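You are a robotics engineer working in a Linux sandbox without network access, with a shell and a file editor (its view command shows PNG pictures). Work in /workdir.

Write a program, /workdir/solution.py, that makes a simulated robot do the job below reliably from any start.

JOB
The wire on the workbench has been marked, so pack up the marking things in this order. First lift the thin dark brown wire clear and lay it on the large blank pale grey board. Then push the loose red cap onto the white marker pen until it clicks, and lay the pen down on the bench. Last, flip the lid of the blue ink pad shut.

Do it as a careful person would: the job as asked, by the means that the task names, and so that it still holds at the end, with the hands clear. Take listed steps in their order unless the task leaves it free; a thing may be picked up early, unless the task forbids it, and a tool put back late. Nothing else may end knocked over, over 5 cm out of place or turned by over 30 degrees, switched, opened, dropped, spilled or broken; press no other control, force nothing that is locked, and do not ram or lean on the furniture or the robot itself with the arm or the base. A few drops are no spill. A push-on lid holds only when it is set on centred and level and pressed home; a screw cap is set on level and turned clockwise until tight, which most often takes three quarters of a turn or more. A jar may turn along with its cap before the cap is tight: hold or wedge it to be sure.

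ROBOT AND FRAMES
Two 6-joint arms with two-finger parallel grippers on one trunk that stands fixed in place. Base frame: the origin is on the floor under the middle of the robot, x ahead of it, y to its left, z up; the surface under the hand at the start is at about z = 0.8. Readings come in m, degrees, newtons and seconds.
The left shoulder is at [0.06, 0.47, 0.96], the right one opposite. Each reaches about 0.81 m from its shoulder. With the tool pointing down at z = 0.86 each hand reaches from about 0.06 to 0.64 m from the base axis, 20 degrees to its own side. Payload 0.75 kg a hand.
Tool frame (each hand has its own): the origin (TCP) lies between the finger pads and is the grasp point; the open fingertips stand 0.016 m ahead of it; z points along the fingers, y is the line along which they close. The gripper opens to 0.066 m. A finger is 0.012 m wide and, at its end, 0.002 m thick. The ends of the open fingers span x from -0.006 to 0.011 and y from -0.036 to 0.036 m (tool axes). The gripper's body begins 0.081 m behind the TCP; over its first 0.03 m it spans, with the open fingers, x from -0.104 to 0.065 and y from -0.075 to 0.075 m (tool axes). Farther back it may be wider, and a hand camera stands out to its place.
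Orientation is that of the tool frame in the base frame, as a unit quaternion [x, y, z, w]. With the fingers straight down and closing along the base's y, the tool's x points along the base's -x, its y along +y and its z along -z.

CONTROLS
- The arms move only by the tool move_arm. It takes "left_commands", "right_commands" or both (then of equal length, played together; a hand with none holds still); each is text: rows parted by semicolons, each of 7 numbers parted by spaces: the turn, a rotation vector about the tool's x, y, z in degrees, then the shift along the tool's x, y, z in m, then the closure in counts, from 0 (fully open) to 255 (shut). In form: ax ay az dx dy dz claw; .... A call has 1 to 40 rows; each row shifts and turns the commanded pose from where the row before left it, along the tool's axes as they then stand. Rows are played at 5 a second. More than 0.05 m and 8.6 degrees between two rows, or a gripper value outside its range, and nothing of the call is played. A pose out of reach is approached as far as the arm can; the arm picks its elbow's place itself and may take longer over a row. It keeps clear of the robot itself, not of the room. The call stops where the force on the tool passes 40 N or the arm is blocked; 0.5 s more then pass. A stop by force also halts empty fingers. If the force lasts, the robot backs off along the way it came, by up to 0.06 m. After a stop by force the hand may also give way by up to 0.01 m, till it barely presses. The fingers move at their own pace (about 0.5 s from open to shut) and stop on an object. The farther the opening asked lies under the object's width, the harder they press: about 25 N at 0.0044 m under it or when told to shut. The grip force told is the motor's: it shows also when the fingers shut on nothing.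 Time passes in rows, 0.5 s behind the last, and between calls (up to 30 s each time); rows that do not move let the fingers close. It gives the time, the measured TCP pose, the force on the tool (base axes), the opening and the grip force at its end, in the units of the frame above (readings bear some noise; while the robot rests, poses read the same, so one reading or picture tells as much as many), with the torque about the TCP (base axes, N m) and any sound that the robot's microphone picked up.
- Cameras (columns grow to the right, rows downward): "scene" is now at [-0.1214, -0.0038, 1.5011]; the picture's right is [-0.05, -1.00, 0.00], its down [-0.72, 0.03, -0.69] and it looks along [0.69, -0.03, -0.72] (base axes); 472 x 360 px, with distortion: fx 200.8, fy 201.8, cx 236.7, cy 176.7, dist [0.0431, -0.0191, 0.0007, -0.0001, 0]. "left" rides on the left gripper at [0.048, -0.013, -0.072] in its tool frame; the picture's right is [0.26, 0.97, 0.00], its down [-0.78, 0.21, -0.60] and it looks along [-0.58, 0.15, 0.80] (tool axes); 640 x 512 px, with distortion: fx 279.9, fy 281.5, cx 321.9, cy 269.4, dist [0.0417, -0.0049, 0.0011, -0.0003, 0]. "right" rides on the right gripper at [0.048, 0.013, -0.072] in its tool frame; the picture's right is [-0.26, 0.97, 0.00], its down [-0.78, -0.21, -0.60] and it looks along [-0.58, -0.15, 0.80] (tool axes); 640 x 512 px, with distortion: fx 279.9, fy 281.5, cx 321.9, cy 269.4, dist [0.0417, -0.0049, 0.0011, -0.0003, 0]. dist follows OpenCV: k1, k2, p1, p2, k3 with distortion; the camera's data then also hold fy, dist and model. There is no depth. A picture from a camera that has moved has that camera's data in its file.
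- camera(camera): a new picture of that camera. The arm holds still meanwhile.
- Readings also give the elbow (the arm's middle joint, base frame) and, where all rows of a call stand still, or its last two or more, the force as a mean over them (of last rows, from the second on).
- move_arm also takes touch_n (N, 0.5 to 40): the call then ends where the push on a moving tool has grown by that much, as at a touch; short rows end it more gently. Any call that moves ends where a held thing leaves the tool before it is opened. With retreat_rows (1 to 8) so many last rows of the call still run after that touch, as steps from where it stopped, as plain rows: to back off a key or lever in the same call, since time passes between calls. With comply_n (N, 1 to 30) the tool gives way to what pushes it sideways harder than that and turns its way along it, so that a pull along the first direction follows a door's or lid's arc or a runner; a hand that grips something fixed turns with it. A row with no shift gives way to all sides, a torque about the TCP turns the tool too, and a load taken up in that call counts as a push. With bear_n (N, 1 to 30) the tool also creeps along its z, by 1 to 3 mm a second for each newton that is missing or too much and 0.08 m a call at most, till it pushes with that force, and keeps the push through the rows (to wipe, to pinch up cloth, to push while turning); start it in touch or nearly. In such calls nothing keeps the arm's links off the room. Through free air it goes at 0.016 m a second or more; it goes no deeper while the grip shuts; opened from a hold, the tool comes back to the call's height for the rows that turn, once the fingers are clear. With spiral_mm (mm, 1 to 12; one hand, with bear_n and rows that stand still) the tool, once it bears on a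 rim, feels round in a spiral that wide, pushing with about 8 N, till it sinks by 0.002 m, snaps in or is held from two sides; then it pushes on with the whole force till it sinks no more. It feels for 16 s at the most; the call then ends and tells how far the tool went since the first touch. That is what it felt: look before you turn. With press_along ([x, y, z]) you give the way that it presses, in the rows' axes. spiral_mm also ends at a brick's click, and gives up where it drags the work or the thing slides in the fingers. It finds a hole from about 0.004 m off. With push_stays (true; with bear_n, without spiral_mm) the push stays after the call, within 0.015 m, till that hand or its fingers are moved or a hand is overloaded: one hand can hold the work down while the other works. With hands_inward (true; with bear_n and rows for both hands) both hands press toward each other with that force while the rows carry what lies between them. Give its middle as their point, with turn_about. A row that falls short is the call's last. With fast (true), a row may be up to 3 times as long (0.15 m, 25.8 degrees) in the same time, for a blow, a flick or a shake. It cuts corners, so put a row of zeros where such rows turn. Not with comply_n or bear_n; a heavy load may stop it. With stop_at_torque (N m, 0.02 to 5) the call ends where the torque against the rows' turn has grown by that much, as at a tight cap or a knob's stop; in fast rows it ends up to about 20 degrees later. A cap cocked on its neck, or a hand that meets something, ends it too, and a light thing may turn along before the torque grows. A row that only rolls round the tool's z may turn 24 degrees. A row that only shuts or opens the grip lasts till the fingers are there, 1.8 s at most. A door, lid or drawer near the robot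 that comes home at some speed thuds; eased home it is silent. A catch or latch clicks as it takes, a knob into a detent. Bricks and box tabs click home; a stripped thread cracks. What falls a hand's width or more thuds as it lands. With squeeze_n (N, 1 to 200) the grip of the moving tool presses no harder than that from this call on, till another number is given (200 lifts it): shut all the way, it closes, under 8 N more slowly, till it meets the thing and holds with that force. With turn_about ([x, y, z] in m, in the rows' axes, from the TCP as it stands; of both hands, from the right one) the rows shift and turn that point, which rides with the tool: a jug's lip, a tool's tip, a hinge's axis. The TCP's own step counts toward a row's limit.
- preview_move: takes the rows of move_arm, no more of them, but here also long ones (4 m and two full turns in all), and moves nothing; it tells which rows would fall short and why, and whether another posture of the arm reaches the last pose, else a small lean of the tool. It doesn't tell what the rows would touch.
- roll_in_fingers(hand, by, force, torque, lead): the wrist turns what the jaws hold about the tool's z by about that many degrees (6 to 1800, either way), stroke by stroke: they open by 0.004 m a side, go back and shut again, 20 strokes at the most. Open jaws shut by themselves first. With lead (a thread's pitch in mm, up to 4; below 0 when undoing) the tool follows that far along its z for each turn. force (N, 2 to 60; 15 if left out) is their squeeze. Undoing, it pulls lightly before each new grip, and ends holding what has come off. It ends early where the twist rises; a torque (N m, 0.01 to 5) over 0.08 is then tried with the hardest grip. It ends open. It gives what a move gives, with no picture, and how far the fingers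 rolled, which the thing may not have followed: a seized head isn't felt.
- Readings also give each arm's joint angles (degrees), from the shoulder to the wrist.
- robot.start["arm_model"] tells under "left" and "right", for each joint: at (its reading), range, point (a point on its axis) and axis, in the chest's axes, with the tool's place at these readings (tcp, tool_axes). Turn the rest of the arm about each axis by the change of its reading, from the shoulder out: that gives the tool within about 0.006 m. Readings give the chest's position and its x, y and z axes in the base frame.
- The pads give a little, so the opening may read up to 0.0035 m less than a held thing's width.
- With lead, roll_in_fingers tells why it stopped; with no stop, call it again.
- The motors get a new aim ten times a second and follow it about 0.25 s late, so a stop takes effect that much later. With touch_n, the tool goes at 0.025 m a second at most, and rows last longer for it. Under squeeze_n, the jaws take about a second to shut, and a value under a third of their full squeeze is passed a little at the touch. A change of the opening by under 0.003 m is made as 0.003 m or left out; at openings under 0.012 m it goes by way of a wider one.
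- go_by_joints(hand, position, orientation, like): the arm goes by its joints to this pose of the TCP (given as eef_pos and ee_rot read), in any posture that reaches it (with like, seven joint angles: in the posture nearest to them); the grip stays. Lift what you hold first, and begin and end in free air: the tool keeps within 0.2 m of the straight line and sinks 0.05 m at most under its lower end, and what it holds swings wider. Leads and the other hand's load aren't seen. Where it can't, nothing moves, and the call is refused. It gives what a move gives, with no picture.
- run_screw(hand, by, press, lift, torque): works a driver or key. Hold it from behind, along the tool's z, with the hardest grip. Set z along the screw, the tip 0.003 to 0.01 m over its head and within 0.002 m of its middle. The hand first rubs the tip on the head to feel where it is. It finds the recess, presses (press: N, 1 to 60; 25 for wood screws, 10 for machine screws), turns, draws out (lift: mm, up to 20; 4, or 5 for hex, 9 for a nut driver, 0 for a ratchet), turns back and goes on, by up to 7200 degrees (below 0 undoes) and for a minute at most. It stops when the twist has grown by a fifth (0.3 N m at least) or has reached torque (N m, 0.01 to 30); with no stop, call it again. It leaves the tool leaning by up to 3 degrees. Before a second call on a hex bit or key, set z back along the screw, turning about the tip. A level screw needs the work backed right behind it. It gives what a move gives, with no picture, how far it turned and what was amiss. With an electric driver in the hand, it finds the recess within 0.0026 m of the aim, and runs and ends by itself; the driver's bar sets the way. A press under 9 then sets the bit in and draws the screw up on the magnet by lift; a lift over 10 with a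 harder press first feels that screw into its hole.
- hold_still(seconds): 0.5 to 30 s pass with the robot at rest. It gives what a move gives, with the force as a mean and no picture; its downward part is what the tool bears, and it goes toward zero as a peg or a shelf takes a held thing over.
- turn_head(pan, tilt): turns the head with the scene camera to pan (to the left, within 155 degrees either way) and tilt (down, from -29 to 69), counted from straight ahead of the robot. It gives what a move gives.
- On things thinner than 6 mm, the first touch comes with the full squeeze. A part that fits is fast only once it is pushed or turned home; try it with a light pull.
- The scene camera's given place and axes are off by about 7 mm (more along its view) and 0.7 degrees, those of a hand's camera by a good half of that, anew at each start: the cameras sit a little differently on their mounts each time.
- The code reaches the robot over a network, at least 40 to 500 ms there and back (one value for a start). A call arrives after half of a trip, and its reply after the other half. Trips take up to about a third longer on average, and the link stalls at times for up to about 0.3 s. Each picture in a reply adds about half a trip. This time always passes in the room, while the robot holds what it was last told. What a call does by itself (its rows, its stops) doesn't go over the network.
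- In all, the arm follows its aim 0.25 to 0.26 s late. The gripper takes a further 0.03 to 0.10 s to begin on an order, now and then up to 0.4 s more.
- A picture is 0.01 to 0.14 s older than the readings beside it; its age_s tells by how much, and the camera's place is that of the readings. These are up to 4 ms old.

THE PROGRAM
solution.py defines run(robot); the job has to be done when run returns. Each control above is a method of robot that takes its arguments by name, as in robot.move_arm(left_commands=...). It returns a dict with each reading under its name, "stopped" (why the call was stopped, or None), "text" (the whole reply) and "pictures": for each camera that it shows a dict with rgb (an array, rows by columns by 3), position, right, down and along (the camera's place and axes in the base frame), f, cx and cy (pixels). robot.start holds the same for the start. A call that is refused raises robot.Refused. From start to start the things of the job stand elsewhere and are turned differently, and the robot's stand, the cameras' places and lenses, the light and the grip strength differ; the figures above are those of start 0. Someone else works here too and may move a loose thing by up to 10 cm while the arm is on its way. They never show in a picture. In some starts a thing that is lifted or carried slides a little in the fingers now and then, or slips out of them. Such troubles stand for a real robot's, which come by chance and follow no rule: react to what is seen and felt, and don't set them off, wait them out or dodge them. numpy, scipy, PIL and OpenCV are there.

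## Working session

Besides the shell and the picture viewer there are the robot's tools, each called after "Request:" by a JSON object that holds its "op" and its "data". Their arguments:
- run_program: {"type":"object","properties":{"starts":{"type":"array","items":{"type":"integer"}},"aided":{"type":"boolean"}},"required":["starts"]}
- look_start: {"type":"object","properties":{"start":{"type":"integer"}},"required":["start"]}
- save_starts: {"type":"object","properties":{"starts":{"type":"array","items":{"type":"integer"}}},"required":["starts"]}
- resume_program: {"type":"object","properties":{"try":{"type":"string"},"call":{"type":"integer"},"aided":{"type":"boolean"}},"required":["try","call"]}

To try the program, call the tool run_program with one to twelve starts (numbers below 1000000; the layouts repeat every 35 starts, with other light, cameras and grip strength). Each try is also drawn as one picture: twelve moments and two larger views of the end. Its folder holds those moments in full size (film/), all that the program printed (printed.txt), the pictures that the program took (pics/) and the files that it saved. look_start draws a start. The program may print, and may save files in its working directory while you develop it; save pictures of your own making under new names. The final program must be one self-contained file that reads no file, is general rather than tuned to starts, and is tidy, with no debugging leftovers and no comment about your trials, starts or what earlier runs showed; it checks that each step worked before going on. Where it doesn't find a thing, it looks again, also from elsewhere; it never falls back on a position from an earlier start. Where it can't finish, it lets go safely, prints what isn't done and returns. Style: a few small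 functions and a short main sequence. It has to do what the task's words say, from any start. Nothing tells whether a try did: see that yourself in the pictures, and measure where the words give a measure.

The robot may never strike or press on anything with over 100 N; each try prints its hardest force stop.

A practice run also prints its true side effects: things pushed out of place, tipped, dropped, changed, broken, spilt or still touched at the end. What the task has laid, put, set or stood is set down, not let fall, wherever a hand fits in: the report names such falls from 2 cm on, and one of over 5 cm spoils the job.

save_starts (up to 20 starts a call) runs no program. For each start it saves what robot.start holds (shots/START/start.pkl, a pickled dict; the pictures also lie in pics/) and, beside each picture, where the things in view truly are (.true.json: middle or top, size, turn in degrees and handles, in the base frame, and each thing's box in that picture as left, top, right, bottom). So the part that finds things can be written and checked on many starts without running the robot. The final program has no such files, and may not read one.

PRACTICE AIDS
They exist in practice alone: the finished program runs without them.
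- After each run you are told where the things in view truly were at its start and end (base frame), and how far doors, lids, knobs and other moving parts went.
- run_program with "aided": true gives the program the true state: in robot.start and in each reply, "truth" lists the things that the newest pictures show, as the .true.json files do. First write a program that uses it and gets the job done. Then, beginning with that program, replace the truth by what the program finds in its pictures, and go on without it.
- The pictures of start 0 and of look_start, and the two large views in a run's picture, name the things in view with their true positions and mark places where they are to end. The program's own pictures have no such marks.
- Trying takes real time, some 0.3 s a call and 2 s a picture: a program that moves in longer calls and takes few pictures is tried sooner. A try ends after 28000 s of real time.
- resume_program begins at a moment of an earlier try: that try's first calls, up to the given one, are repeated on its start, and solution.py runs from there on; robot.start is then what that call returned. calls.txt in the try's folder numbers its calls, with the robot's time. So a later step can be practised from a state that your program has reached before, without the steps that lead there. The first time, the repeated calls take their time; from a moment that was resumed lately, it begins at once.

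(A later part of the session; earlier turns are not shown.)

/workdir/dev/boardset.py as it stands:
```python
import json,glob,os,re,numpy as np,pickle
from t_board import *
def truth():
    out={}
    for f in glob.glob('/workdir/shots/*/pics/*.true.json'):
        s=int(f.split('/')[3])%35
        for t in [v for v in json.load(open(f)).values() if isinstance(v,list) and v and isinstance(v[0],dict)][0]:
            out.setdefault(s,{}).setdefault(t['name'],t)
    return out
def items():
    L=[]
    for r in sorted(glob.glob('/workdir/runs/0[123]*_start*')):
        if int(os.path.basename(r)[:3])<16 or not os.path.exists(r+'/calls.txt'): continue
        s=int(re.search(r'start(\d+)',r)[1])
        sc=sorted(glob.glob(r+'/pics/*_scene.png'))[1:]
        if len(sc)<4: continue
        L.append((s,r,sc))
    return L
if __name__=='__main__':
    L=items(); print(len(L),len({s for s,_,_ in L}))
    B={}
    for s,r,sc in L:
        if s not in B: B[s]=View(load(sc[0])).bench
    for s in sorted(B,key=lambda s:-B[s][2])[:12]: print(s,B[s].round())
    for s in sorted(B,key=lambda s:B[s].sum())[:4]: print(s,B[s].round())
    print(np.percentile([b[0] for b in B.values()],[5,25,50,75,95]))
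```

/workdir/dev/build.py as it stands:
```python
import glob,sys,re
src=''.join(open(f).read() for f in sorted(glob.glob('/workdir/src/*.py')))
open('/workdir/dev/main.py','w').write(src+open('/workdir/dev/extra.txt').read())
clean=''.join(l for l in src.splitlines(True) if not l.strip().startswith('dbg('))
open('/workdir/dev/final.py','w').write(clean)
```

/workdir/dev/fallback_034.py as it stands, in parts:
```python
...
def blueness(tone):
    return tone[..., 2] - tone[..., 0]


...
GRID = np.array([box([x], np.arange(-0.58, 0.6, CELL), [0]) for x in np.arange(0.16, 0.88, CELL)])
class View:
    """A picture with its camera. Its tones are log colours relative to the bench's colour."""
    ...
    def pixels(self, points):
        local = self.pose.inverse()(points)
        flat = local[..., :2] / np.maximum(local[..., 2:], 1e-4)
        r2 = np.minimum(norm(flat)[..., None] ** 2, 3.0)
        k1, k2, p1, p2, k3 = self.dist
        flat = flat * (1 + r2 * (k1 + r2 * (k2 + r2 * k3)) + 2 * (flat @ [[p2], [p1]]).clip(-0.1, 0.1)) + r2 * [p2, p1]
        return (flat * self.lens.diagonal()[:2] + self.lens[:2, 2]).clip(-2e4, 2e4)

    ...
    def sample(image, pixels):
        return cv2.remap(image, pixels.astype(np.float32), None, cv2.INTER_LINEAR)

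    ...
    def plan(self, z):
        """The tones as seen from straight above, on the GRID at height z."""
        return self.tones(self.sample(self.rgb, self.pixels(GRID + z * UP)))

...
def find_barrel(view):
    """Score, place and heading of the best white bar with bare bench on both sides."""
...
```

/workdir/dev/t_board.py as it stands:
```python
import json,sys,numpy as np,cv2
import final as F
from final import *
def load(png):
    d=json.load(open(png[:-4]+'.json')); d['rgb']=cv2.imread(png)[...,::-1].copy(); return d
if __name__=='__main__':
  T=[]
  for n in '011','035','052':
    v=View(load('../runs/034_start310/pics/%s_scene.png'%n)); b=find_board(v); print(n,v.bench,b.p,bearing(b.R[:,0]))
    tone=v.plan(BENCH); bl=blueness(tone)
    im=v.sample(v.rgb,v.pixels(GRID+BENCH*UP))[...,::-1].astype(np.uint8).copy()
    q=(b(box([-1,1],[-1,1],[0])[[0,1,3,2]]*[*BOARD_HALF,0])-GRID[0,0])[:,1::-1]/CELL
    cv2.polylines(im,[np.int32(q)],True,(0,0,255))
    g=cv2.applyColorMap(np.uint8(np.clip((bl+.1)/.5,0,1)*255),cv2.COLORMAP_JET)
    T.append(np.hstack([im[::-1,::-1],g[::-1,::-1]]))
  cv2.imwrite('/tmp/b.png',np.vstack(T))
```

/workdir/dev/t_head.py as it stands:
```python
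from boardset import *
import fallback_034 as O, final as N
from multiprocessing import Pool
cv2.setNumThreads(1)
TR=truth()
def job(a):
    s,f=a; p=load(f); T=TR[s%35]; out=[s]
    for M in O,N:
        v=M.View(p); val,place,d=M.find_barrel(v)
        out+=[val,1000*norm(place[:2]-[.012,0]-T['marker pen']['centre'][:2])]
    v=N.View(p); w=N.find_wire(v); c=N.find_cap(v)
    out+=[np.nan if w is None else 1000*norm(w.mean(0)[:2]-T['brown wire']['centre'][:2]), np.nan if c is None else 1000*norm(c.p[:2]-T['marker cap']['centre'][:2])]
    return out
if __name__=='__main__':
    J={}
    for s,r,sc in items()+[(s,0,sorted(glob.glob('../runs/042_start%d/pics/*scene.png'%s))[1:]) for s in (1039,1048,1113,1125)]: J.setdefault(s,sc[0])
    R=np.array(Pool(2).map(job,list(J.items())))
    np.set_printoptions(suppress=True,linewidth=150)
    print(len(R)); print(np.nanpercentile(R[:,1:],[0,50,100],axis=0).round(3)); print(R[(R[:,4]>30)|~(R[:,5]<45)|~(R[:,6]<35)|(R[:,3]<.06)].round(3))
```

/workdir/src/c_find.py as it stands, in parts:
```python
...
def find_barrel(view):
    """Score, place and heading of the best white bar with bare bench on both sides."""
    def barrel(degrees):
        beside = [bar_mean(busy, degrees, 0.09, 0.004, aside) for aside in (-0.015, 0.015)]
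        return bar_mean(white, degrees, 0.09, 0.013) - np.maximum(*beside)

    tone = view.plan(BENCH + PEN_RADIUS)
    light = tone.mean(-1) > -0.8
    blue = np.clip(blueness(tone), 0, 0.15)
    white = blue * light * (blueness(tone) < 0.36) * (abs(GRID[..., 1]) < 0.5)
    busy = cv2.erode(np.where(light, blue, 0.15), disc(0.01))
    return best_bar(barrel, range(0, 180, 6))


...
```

```bash
cd /workdir && cat src/g_cap.py src/h_lid.py
```

```text
# ---------------------------------------------------------------- the cap and the pen

WAITING = {"left": Pose(np.array([0.42, 0.12, 0.89]), attitude(-45, 15)),
           "right": Pose(np.array([0.33, -0.28, 0.96]), attitude(180))}
CLEARING = np.array([0.36, -0.03, BENCH])
PEN_LINE = box([0], [0], np.linspace(-0.061, 0.074, 12))
WIDE, NARROW = 0.036, 0.009


def rolled(pose):
    """The pose at all its turns round its own z."""
    return [pose * Pose(np.zeros(3), turn(UP, degrees)) for degrees in range(0, 360, 15)]


def plan_setting_up(hand, held):
    """The tool's pose that stands the cap on its mouth or, if it can't, lays it so that it can be taken slantwise."""
    options = []
    for place in CLEARING + box([0], [0, 0.05, 0.1], [0]):
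        inward = bearing(SHOULDER[hand.side] - place)
        rests = [(2, Pose(place + CAP_RADIUS * UP, swing(UP, heading(inward + d)))) for d in (-55, 55)]
        for detour, rest in [(0, Pose(place + CAP_HALF * UP, np.eye(3)))] + rests:
            for tool in (pose * held.inverse() for pose in rolled(rest)):
                cost = hardship(hand.side, tool, 0.04, hand.rig.obstacles) + 20 * tool.R[2, 1] ** 2
                options.append((cost + detour + 5 * place[1], tool))
    dbg('set_up', held, *min(options, key=first), np.round(joints(hand.side, min(options, key=first)[1])[0]))
    return min(options, key=first)[1]


def take_cap(hand):
    """Take the standing cap near its closed end and note how it lies in the fingers."""
    def spot(view):
        nonlocal cap
        cap = find_cap(view)
        if cap is None:
            return None
        if stands(cap):
            return easiest(hand, cap(0.006 * UP), bearing(cap.p - SHOULDER[hand.side]), 0.04, lean=15, play=200)[1]
        return easiest(hand, cap(0.013 * UP) * [1, 1, 0] + (BENCH + FINGERTIP) * UP, bearing(-cap.z), 0.04, lean=60)[1]

    cap = None
    for _ in range(5):
        grasp = home_in(hand, spot, "cap")
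        if stands(cap):
            hand.go(grasp, pace=0.012, tries=4, within=0.001)
            hand.take("cap")
            hand.held = hand.pose.inverse() * cap
            hand.go(hand.pose.moved(0.06 * UP))
            return
        pick_up(hand, grasp, 0.04, "cap")
        middle = hand.pose(TO_PAD.p) * [1, 1, 0] + (BENCH + CAP_RADIUS) * UP - 0.013 * cap.z
        put_down(hand, plan_setting_up(hand, hand.pose.inverse() * Pose(middle, cap.R)))
    raise Failed("the cap doesn't stay standing")


def take_pen(hand, thing):
    """Take the pen by its middle, nib ahead, and note how it lies in the fingers."""
    def spot(view):
        nonlocal pen
        pen = find_pen(view, thing, pen.z if pen else heading(180))
        if pen is None:
            return None
        dbg('pen', pen, '@marker pen')
        return easiest(hand, pen.p * [1, 1, 0] + (BENCH + FINGERTIP) * UP, bearing(pen.z), 0.04)[1]

    pen = None
    pick_up(hand, home_in(hand, spot, "pen"), 0.04, "pen")
    hand.held = Pose(np.array([0.003, 0, 0.007]), hand.pose.R.T @ pen.R)
    hand.rig.pen_place = hand.rig.pen_place or pen
    lift(hand, pen(PEN_LINE), 0.1)


def feel(hand, thing):
    """Look how the held thing lies in the fingers now; it may have slid or swung."""
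    view = hand.look()
    held = Pose(hand.held.p * [1, 0, 1], swing(hand.held.z, hand.held.z * [1, 0, 1]) @ hand.held.R)
    score, pose = best_fit(view, thing, [hand.pose * held], slack=(0.005, 5.0))
    if score < 0.75:
        guesses = [held.moved(slide * held.z + [x, 0, z]) for slide in (-0.016, -0.008, 0, 0.008, 0.016)
                   for x, z in ((0, 0), (0.005, 0), (-0.005, 0), (0, 0.005), (0, -0.005))]
        guesses += [Pose(np.zeros(3), turn([0, 1, 0], degrees)) * held for degrees in (-45, -30, -15, 15, 30, 45)]
        score, pose = best_fit(view, thing, [hand.pose * guess for guess in guesses], slack=(0.005, 5.0))
    dbg('feel', hand.side, score, hand.held, hand.pose.inverse() * pose)
    hand.held = hand.pose.inverse() * pose


def follow_slide(hand, thing, view):
    """Note a small slide of the held thing, in a view that may be too poor to find it afresh."""
    steps = np.arange(-0.012, 0.0121, 0.0005)
    pose, shifts = hand.pose * hand.held, box(steps, [0], steps) @ hand.pose.R.T
    score = evidence(view, thing, pose, shifts, 2) - 0.25 * np.tanh(norm(shifts) / 0.003)
    pose = pose.moved(shifts[score.argmax()])
    motion, _ = fit([(view, thing, pose)], hand.pose, ([0.001, 0.0003, 0.001], [0.3, 1.0, 0.3]), (3, 2, 2))
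    dbg('slide', hand.side, score.max(), (1000 * hand.pose.R.T @ shifts[score.argmax()]).round(1), hand.pose.inverse() * motion * pose)
    hand.held = hand.pose.inverse() * motion * pose


def guess_skew(views, cap, pen, skew, span):
    """The skew, within span of the given one, at which most edges in the two views suit pen and cap."""
    for half, count, reach, doubt in (span, 27 if span == WIDE else 13, 3, 0.2), (0.003, 9, 2, 0.0):
        shifts = box(*[np.linspace(-half, half, count)] * 3)
        score = (evidence(views[0], HELD_PEN, skew * pen, shifts, reach)
                 + evidence(views[1], CAP, skew.inverse() * cap, -shifts @ skew.R, reach))
        skew = skew.moved(shifts[np.argmax(score - doubt * (norm(shifts) / half) ** 2)])
    return skew


def sight(rig, span):
    """Learn the skew between the arms' readings from how each hand's camera sees what the other hand holds.

    span is how far off the skew may be. Tells whether the things were seen.
    """
    def fitted(skew):
        views[1].pose = skew * right.pose * right.mount
        seen, nib = [(views[0], HELD_PEN, skew * pen), (views[1], CAP, cap)], skew * pen.moved(PEN_NIB * pen.z)
        motion, shares = fit(seen, nib, (span / 3, 3.0), (10, 10, 8) * (span == WIDE) + (6, 4, 3, 3, 2, 2))
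        dbg('fitted', np.round(shares, 2))
        return sum(shares), motion * skew

    left, right = rig.left, rig.right
    views = [left.look(), right.look()]
    if gauge(rig)[2] > 0.016:
        follow_slide(left, CAP, views[0])
        follow_slide(right, PEN, views[1])
    cap, pen = left.pose * left.held, right.pose * right.held
    views[0].hidden, views[1].hidden = views[0].silhouette(CAP, cap), views[1].silhouette(PEN, pen)
    share, skew = max(map(fitted, [rig.skew, guess_skew(views, cap, pen, rig.skew, span)]), key=first)
    dbg('expect', gauge_text(rig))
    if share > 0.55:
        rig.skew = skew
    dbg('sight', share, gauge_text(rig), keep_views(rig, views, skew))
    return share > 0.55


def plan_meeting(rig):
    """Easy, low poses of the right and the left tool at which the cap sits on the pen."""
    def costs(hand, seat):
        for tool in (pose * hand.held.inverse() for pose in rolled(seat)):
            if strain(hand.side, tool) < 1:
                yield hardship(hand.side, tool, 0.018, obstacles) + joints(hand.side, tool)[1], tool

    options, obstacles = [], rig.obstacles
    for place in box([0.38, 0.43], [-0.03, 0.03], [0.93, 0.97]):
        for axis in [turn(heading(d), tilt) @ UP for d in range(120, 241, 30) for tilt in (10, 30)]:
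            pen = Pose(place, swing(UP, axis))
            rights = sorted(costs(rig.right, pen), key=first)[:2]
            lefts = list(costs(rig.left, pen * SEATED)) if rights else []
            options += [(a + b + 0.5 * (right.R[:, 1] @ left.R[:, 1]) ** 2 + place @ [-1, 0, 2], right, left)
                        for a, right in rights for b, left in lefts]
    for _, right, left in sorted(options, key=first):
        if min(clearance(right, 0.018, left(skin(0.018))), clearance(left, 0.018, right(skin(0.018)))) > 0.01:
            dbg('meeting', _, right, left, np.round(joints('right', right)[0]), np.round(joints('left', left)[0]))
            return right, left
    raise Failed("the hands can't bring cap and pen together")


def gauge(rig):
    """By the readings: the pen, the way from the cap's mouth to the pen's axis, and the gap from nib to mouth."""
    pen = rig.skew * rig.right.pose * rig.right.held
    mouth = pen.inverse()((rig.left.pose * rig.left.held)(-CAP_HALF * UP))
    return pen, -pen.R[:, :2] @ mouth[:2], mouth[2] - PEN_NIB


def swung(hand, shift):
    """The tool's pose when its wrist alone moves the held thing sideways by that much."""
    wrist, thing = hand.pose(-WRIST * UP), (hand.pose * hand.held)(-CAP_HALF * UP)
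    R = swing(thing - wrist, thing + shift - wrist)
    return Pose(wrist + R @ (hand.pose.p - wrist), R @ hand.pose.R)


def steer(rig, goal):
    """Close the gap to that goal. The shoulder has much play, so the wrist alone keeps the cap in line."""
    for _ in range(8):
        pen, aside, gap = gauge(rig)
        dbg('steer', gauge_text(rig))
        if norm(aside) < 0.0008 and gap < goal + 0.002:
            break
        ahead = np.clip(gap - goal - 0.001, 0, 0.007) * (norm(aside) < 0.003 or gap > 0.012)
        rig.left.go(swung(rig.left, 0.7 * aside).moved(-ahead * pen.z))


def line_up(rig):
    """Bring the cap's mouth right over the nib, by sight. Tells whether it is there."""
    hand, span = rig.left, WIDE
    for _ in range(12):
        if not sight(rig, span):
            return False
        (pen, aside, gap), cap = gauge(rig), hand.pose * hand.held
        span = WIDE if norm(aside) > 0.008 or gap > 0.04 else NARROW
        if norm(aside) > 0.005 or angle(cap.z, pen.z) > 4 or gap > 0.035:
            goal = Pose(pen((PEN_NIB + CAP_HALF) * UP), swing(cap.z, pen.z) @ cap.R) * hand.held.inverse()
            hand.follow([hand.pose.moved(max(0.035 - gap, 0) * pen.z),
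                         goal.moved(0.05 * pen.z), goal.moved(0.024 * pen.z)], pace=0.012)
        elif gap > 0.012 or gap > 0.002 and norm(aside) > 0.0025:
            steer(rig, 0.008)
        elif gap > 0.002 or norm(aside) > 0.002:
            steer(rig, -0.003)
        else:
            return True
    return False


def slide_on(rig):
    """Slide the cap on from the nib. Tells whether it has passed the rim of the pen's neck."""
    steer(rig, -0.004)
    for _ in range(4):
        pen, aside, gap = gauge(rig)
        dbg('slide_on', gauge_text(rig))
        if gap < -0.012:
            return True
        rig.left.go(swung(rig.left, 0.7 * aside).moved(-0.005 * pen.z), pace=0.003)
    return gauge(rig)[2] < -0.012


def push_home(rig):
    """Push the cap along the pen, harder and harder. Tells whether it has clicked."""
    for force in 8, 12, 16, 20:
        rig.left.press(-gauge(rig)[0].z, force, 8)
        dbg('push', force, round(1000 * gauge(rig)[2], 1), rig.heard)
        if "snap" in rig.heard or "click" in rig.heard:
            return True
    return False


def bring_together(rig):
    """Take cap and pen, as far as they aren't in hand, and hold the cap before the nib."""
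    left, right = rig.left, rig.right
    for hand in left, right:
        if hand.load:
            hand.travel(WAITING[hand.side])
    if not left.load:
        take_cap(left)
        left.go(Pose(WAITING["left"].p, left.pose.R))
    if not right.load:
        take_pen(right, PEN)
    feel(left, CAP)
    feel(right, PEN)
    pen_tool, cap_tool = plan_meeting(rig)
    axis, rig.skew = (pen_tool * right.held).z, IDENTITY
    left.rise(HIGH + 0.02)
    right.travel(pen_tool.moved(0.03 * UP))
    right.go(pen_tool)
    left.travel(cap_tool.moved(0.1 * axis))
    left.go(cap_tool.moved(0.065 * axis))


def cap_pen(rig):
    """Push the cap onto the pen. Tells whether it has clicked."""
    bring_together(rig)
    rig.heard = ""
    for _ in range(5):
        lined_up = line_up(rig)
        clicked = lined_up and slide_on(rig) and push_home(rig)
        if clicked:
            rig.left.let_go(0.045)
        rig.left.go(rig.left.pose.moved(0.06 * gauge(rig)[0].z), pace=0.008)
        if clicked or not lined_up:
            break
    return clicked


def plan_resting(hand):
    """The capped pen's pose about where it lay, off the bench's edge and the ink pad, and the tool's pose for that."""
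    options, start, pad, obstacles = [], hand.rig.pen_place, hand.rig.pad, hand.rig.obstacles
    for x, y, degrees in box(np.arange(-0.005, 0.03, 0.005), np.arange(-0.03, 0.035, 0.005), [-15, 0, 15]):
        if np.hypot(x, y) < 0.031:
            axis = heading(bearing(start.z) + degrees)
            pen = Pose(np.r_[start.p[:2] + [x, y], BENCH + PEN_RADIUS], swing(UP, axis))
            axes = swing(attitude(bearing(axis)) @ hand.held.z, axis) @ attitude(bearing(axis))
            tool = Pose(pen.p - axes @ hand.held.p, axes)
            cost = 4 * cramp(pad_gap(pad, pen(PEN_LINE)), 0.04) + cramp(clearance(tool, 0.04, obstacles), 0.015)
            options.append((cost + (x / 0.03 - 0.9) ** 2 + (y / 0.03) ** 2 + (degrees / 25) ** 2, pen, tool))
    return min(options, key=first)[1:]


def lay_pen(rig):
    """Lay the capped pen down. Tells whether it lies where it should, with the cap still on."""
    def spot(view):
        return find_pen(view, CAPPED_PEN, pen.z)

    hand = rig.right
    if not hand.load:
        take_pen(hand, CAPPED_PEN)
    overview(rig)
    feel(hand, CAPPED_PEN)
    pen, tool = plan_resting(hand)
    dbg('resting', pen, tool, sidestep(rig, pen(PEN_LINE)))
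    put_down(hand, tool, sidestep(rig, pen(PEN_LINE)))
    view = hand.look()
    lying = spot(view)
    if lying and is_close(view, lying):
        rig.capped = is_capped(view, lying)
    else:
        lying = search(hand, spot, "pen")
    dbg('laid pen', pen, lying, rig.capped, '@marker pen')
    return rig.capped and norm((lying.p - rig.pen_place.p)[:2]) < 0.045


def pack_pen(rig):
    """Cap the pen and lay it down. Tells whether both are done."""
    rig.capped = rig.capped or cap_pen(rig)
    return rig.capped and lay_pen(rig)


# ---------------------------------------------------------------- the ink pad

LID_ANGLES = (0, 30, 70, LID_OPEN, 135)
# The stroke, as the place of the fingers' flank behind the hinge and the height of their tips above it.
# It climbs till the lid is past upright, since the lid's edge clings to the fingers and must rise.
RISE = [(0.074, 0.02), (0.064, 0.02), (0.054, 0.022), (0.044, 0.029), (0.034, 0.037), (0.024, 0.044),
        (0.013, 0.051), (0.0, 0.056), (-0.015, 0.058)]
FALL = [(-0.026, 0.05), (-0.036, 0.038), (-0.045, 0.022)]


def stroke(pad, axes):
    """The tool's poses that push the lid over with the flank of the shut fingers, which widen and may lean."""
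    _, across, along = pad.pose.R[:, 1] @ axes
    overhang = max(0.15 + along + 0.5 * abs(across), 0)
    tips = [(behind + overhang * (0.07 - up), up) for behind, up in RISE] + FALL
    return [Pose(pad.pose(HINGE + [0, behind, up]) - FINGERTIP * axes[:, 2], axes) for behind, up in tips]


def plan_stroke(hand, pad):
    """The easiest stroke, with the fingers as upright and as square to the lid as the arm allows."""
    options, across = [], heading(bearing(pad.pose.p - SHOULDER[hand.side]) + 90)
    for flip, skew, lean in box([0, 180], [-12, 0, 12], range(0, 45, 3)):
        way = stroke(pad, turn(across, -lean) @ attitude(bearing(-pad.pose.R[:, 1]) + flip + skew))
        cost = sum(strain(hand.side, way[k]) for k in (0, 4, -1)) + angle(hand.pose.R[:, 1], way[0].R[:, 1]) / 1000
        options.append((cost + (lean / 20) ** 2 + (skew / 15) ** 2 + flip / 600, way))
    dbg('stroke', min(options, key=first)[0], min(options, key=first)[1][0], np.round(joints(hand.side, min(options, key=first)[1][0])[0]))
    return min(options, key=first)[1]


def shut_lid(rig):
    """Push the lid over and down. Tells whether it is shut, by its height under the fingers and by sight."""
    def spot(view):
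        pad = find_pad(view, rig.pad)
        rig.pad = pad or rig.pad
        return pad and Pose(pad.pose([0, 0.015, 0.1]), plan_stroke(hand, pad)[0].R)

    hand = rig.right
    home_in(hand, spot, "ink pad")
    way = plan_stroke(hand, rig.pad)
    hand.grip(0)
    hand.go(way[0].moved(0.08 * UP), tries=2, within=0.004)
    hand.go(way[0].moved(0.02 * UP), pace=0.012)
    for pose in way:
        hand.go(pose, pace=0.007, tries=3, within=0.005)
        dbg('tip', 1000 * (rig.pad.pose.inverse()(hand.pose(FINGERTIP * UP)) - HINGE).round(3), 1000 * (hand.pose.p - pose.p).round(3))
    touch_down(hand, (3, 5, 8))
    height = hand.pose(FINGERTIP * UP)[2] - BENCH
    hand.go(hand.pose.moved(0.03 * UP), pace=0.005)
    hand.go(hand.pose.moved(0.12 * UP))
    hand.grip(JAWS)
    view = hand.look()
    rig.pad = find_pad(view, rig.pad, LID_ANGLES) or rig.pad
    dbg('lid height', height, pad_patch(view)[1])
    return abs(height - PAD_TOP) < 0.008 and pad_patch(view)[1] < 0.2


# ---------------------------------------------------------------- the job

STEPS = [(move_wire, "laying the wire on the board"), (pack_pen, "capping the pen and laying it down"),
         (shut_lid, "shutting the ink pad")]


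def attempt(step, rig):
    """Do the step, and again if it didn't work or something slipped."""
    for _ in range(6):
        try:
            if step(rig):
                return
        except (Slipped, ValueError, rig.robot.Refused) as trouble:
            print(f"Trying again: {trouble}.")
    raise Failed("it didn't work in six tries")


def withdraw(hand):
    """Set down whatever the hand still holds, and draw it back."""
    if hand.load:
        place = CLEARING + [0, 0.2 * SHOULDER[hand.side][1], FINGERTIP + CAP_HALF]
        put_down(hand, Pose(place, attitude(bearing(place - SHOULDER[hand.side]))))
    park(hand)


def run(robot):
    rig, todo = Rig(robot), list(STEPS)
    rig.call("turn_head", pan=0, tilt=48)
    park(rig.left)
    for hand in rig.right, rig.left:
        calibrate(hand)
        park(hand)
    try:
        while todo:
            attempt(todo[0][0], rig)
            todo.pop(0)
    except Failed as reason:
        print(f"Stopped: {reason}. Not done: " + "; ".join(text for _, text in todo) + ".")
    for hand in rig.left, rig.right:
        with suppress(Slipped, robot.Refused):
            withdraw(hand)
```

```bash
cd /workdir/dev && cat > t_117.py <<'E'
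from boardset import *
import fallback_034 as O, final as N
TR=truth()
for s,r,sc in items():
    if s==117:
        p=load(sc[0]); print(sc[0])
        break
out=[]
for M in O,N:
    v=M.View(p); val,place,d=M.find_barrel(v); print(v.bench,val,place,d,TR[s%35]['marker pen']['centre'])
    tone=v.plan(M.BENCH+M.PEN_RADIUS)
    rgb=v.sample(v.rgb,v.pixels(M.GRID+(M.BENCH+M.PEN_RADIUS)*M.UP)).astype(np.uint8)
    b=np.clip(M.blueness(tone),0,.3)/.3*255
    im=np.hstack([rgb[::-1,::-1,::-1],np.dstack([b]*3).astype(np.uint8)[::-1,::-1]]).copy()
    c=(place[:2]-M.GRID[0,0,:2])/M.CELL
    cv2.circle(im,(int(rgb.shape[1]-1-c[1]),int(rgb.shape[0]-1-c[0])),25,(0,0,255),1)
    out.append(im)
cv2.imwrite('/tmp/a.png',np.vstack(out))
E
python3 t_117.py
```

```text
/workdir/runs/022_start117/pics/009_scene.png
[254.25269 252.4759  217.15073] 0.11050311 [ 0.316 -0.164  0.   ] 0 [0.299, -0.18, 0.809]
[251.22588 239.11697 197.47556] 0.09654786 [ 0.172 -0.178  0.   ] 84 [0.299, -0.18, 0.809]
```

View /tmp/a.png

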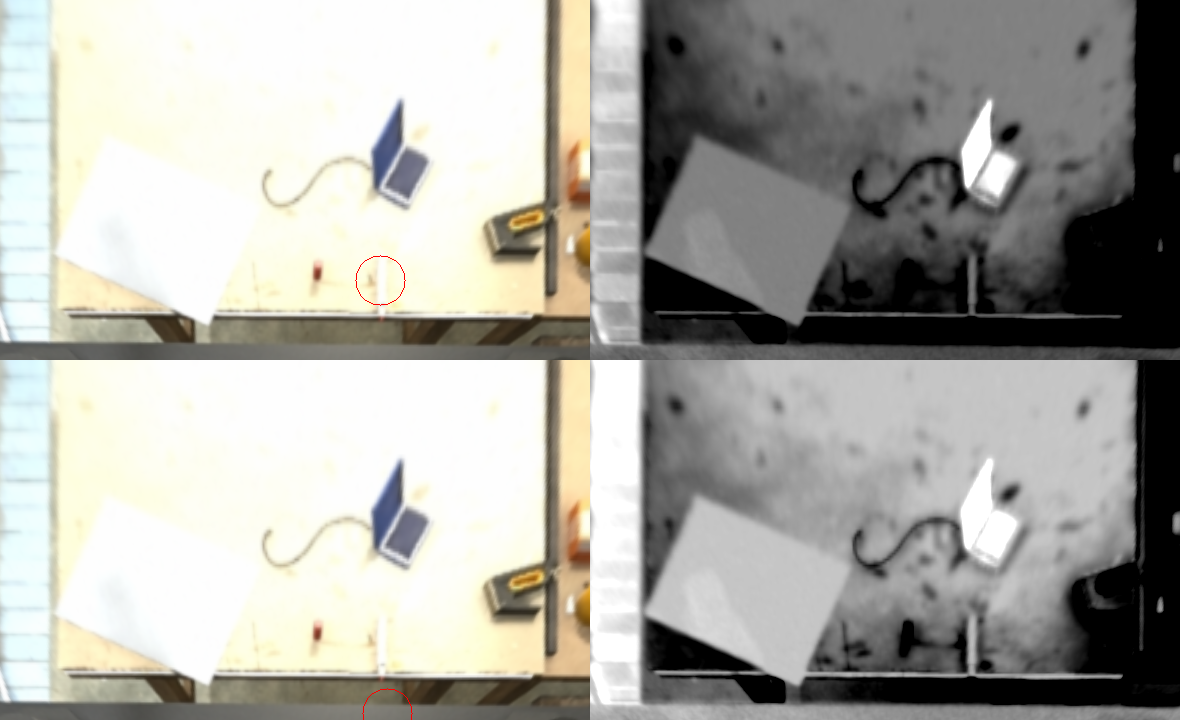

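```bash
cd /workdir && python3 - <<'E'
p='src/c_find.py'; s=open(p).read()
s=s.replace("""    white = blue * light * (blueness(tone) < 0.36) * (abs(GRID[..., 1]) < 0.5)
""","""    white = blue * light * (blueness(tone) < 0.36) * (GRID[..., 0] > 0.22) * (abs(GRID[..., 1]) < 0.5)
""")
open(p,'w').write(s)
E
python3 dev/build.py && cd dev && time python3 t_head.py; cat full.py | head -40
```

```text
91
[[ 0.026  1.     0.06   1.     0.437  1.001]
 [ 0.127 10.05   0.128 10.05  11.826  8.946]
 [ 0.148 27.803  0.148 29.614 41.869 24.879]]
[[  63.       0.119   15.133    0.119   15.133   17.343      nan]
 [ 308.       0.132   10.817    0.132   10.817      nan    5.446]
 [1113.       0.119    6.083    0.12     6.083      nan    4.929]]
import sys; sys.path.insert(0,'/workdir/dev')
import main, spy
def run(robot):
    main.run(spy.attach(main,robot))
real	1m58.583s
user	3m38.577s
sys	0m1.924s
```

```bash
cd /workdir && cp dev/full.py solution.py
```

```text
(no output)
```

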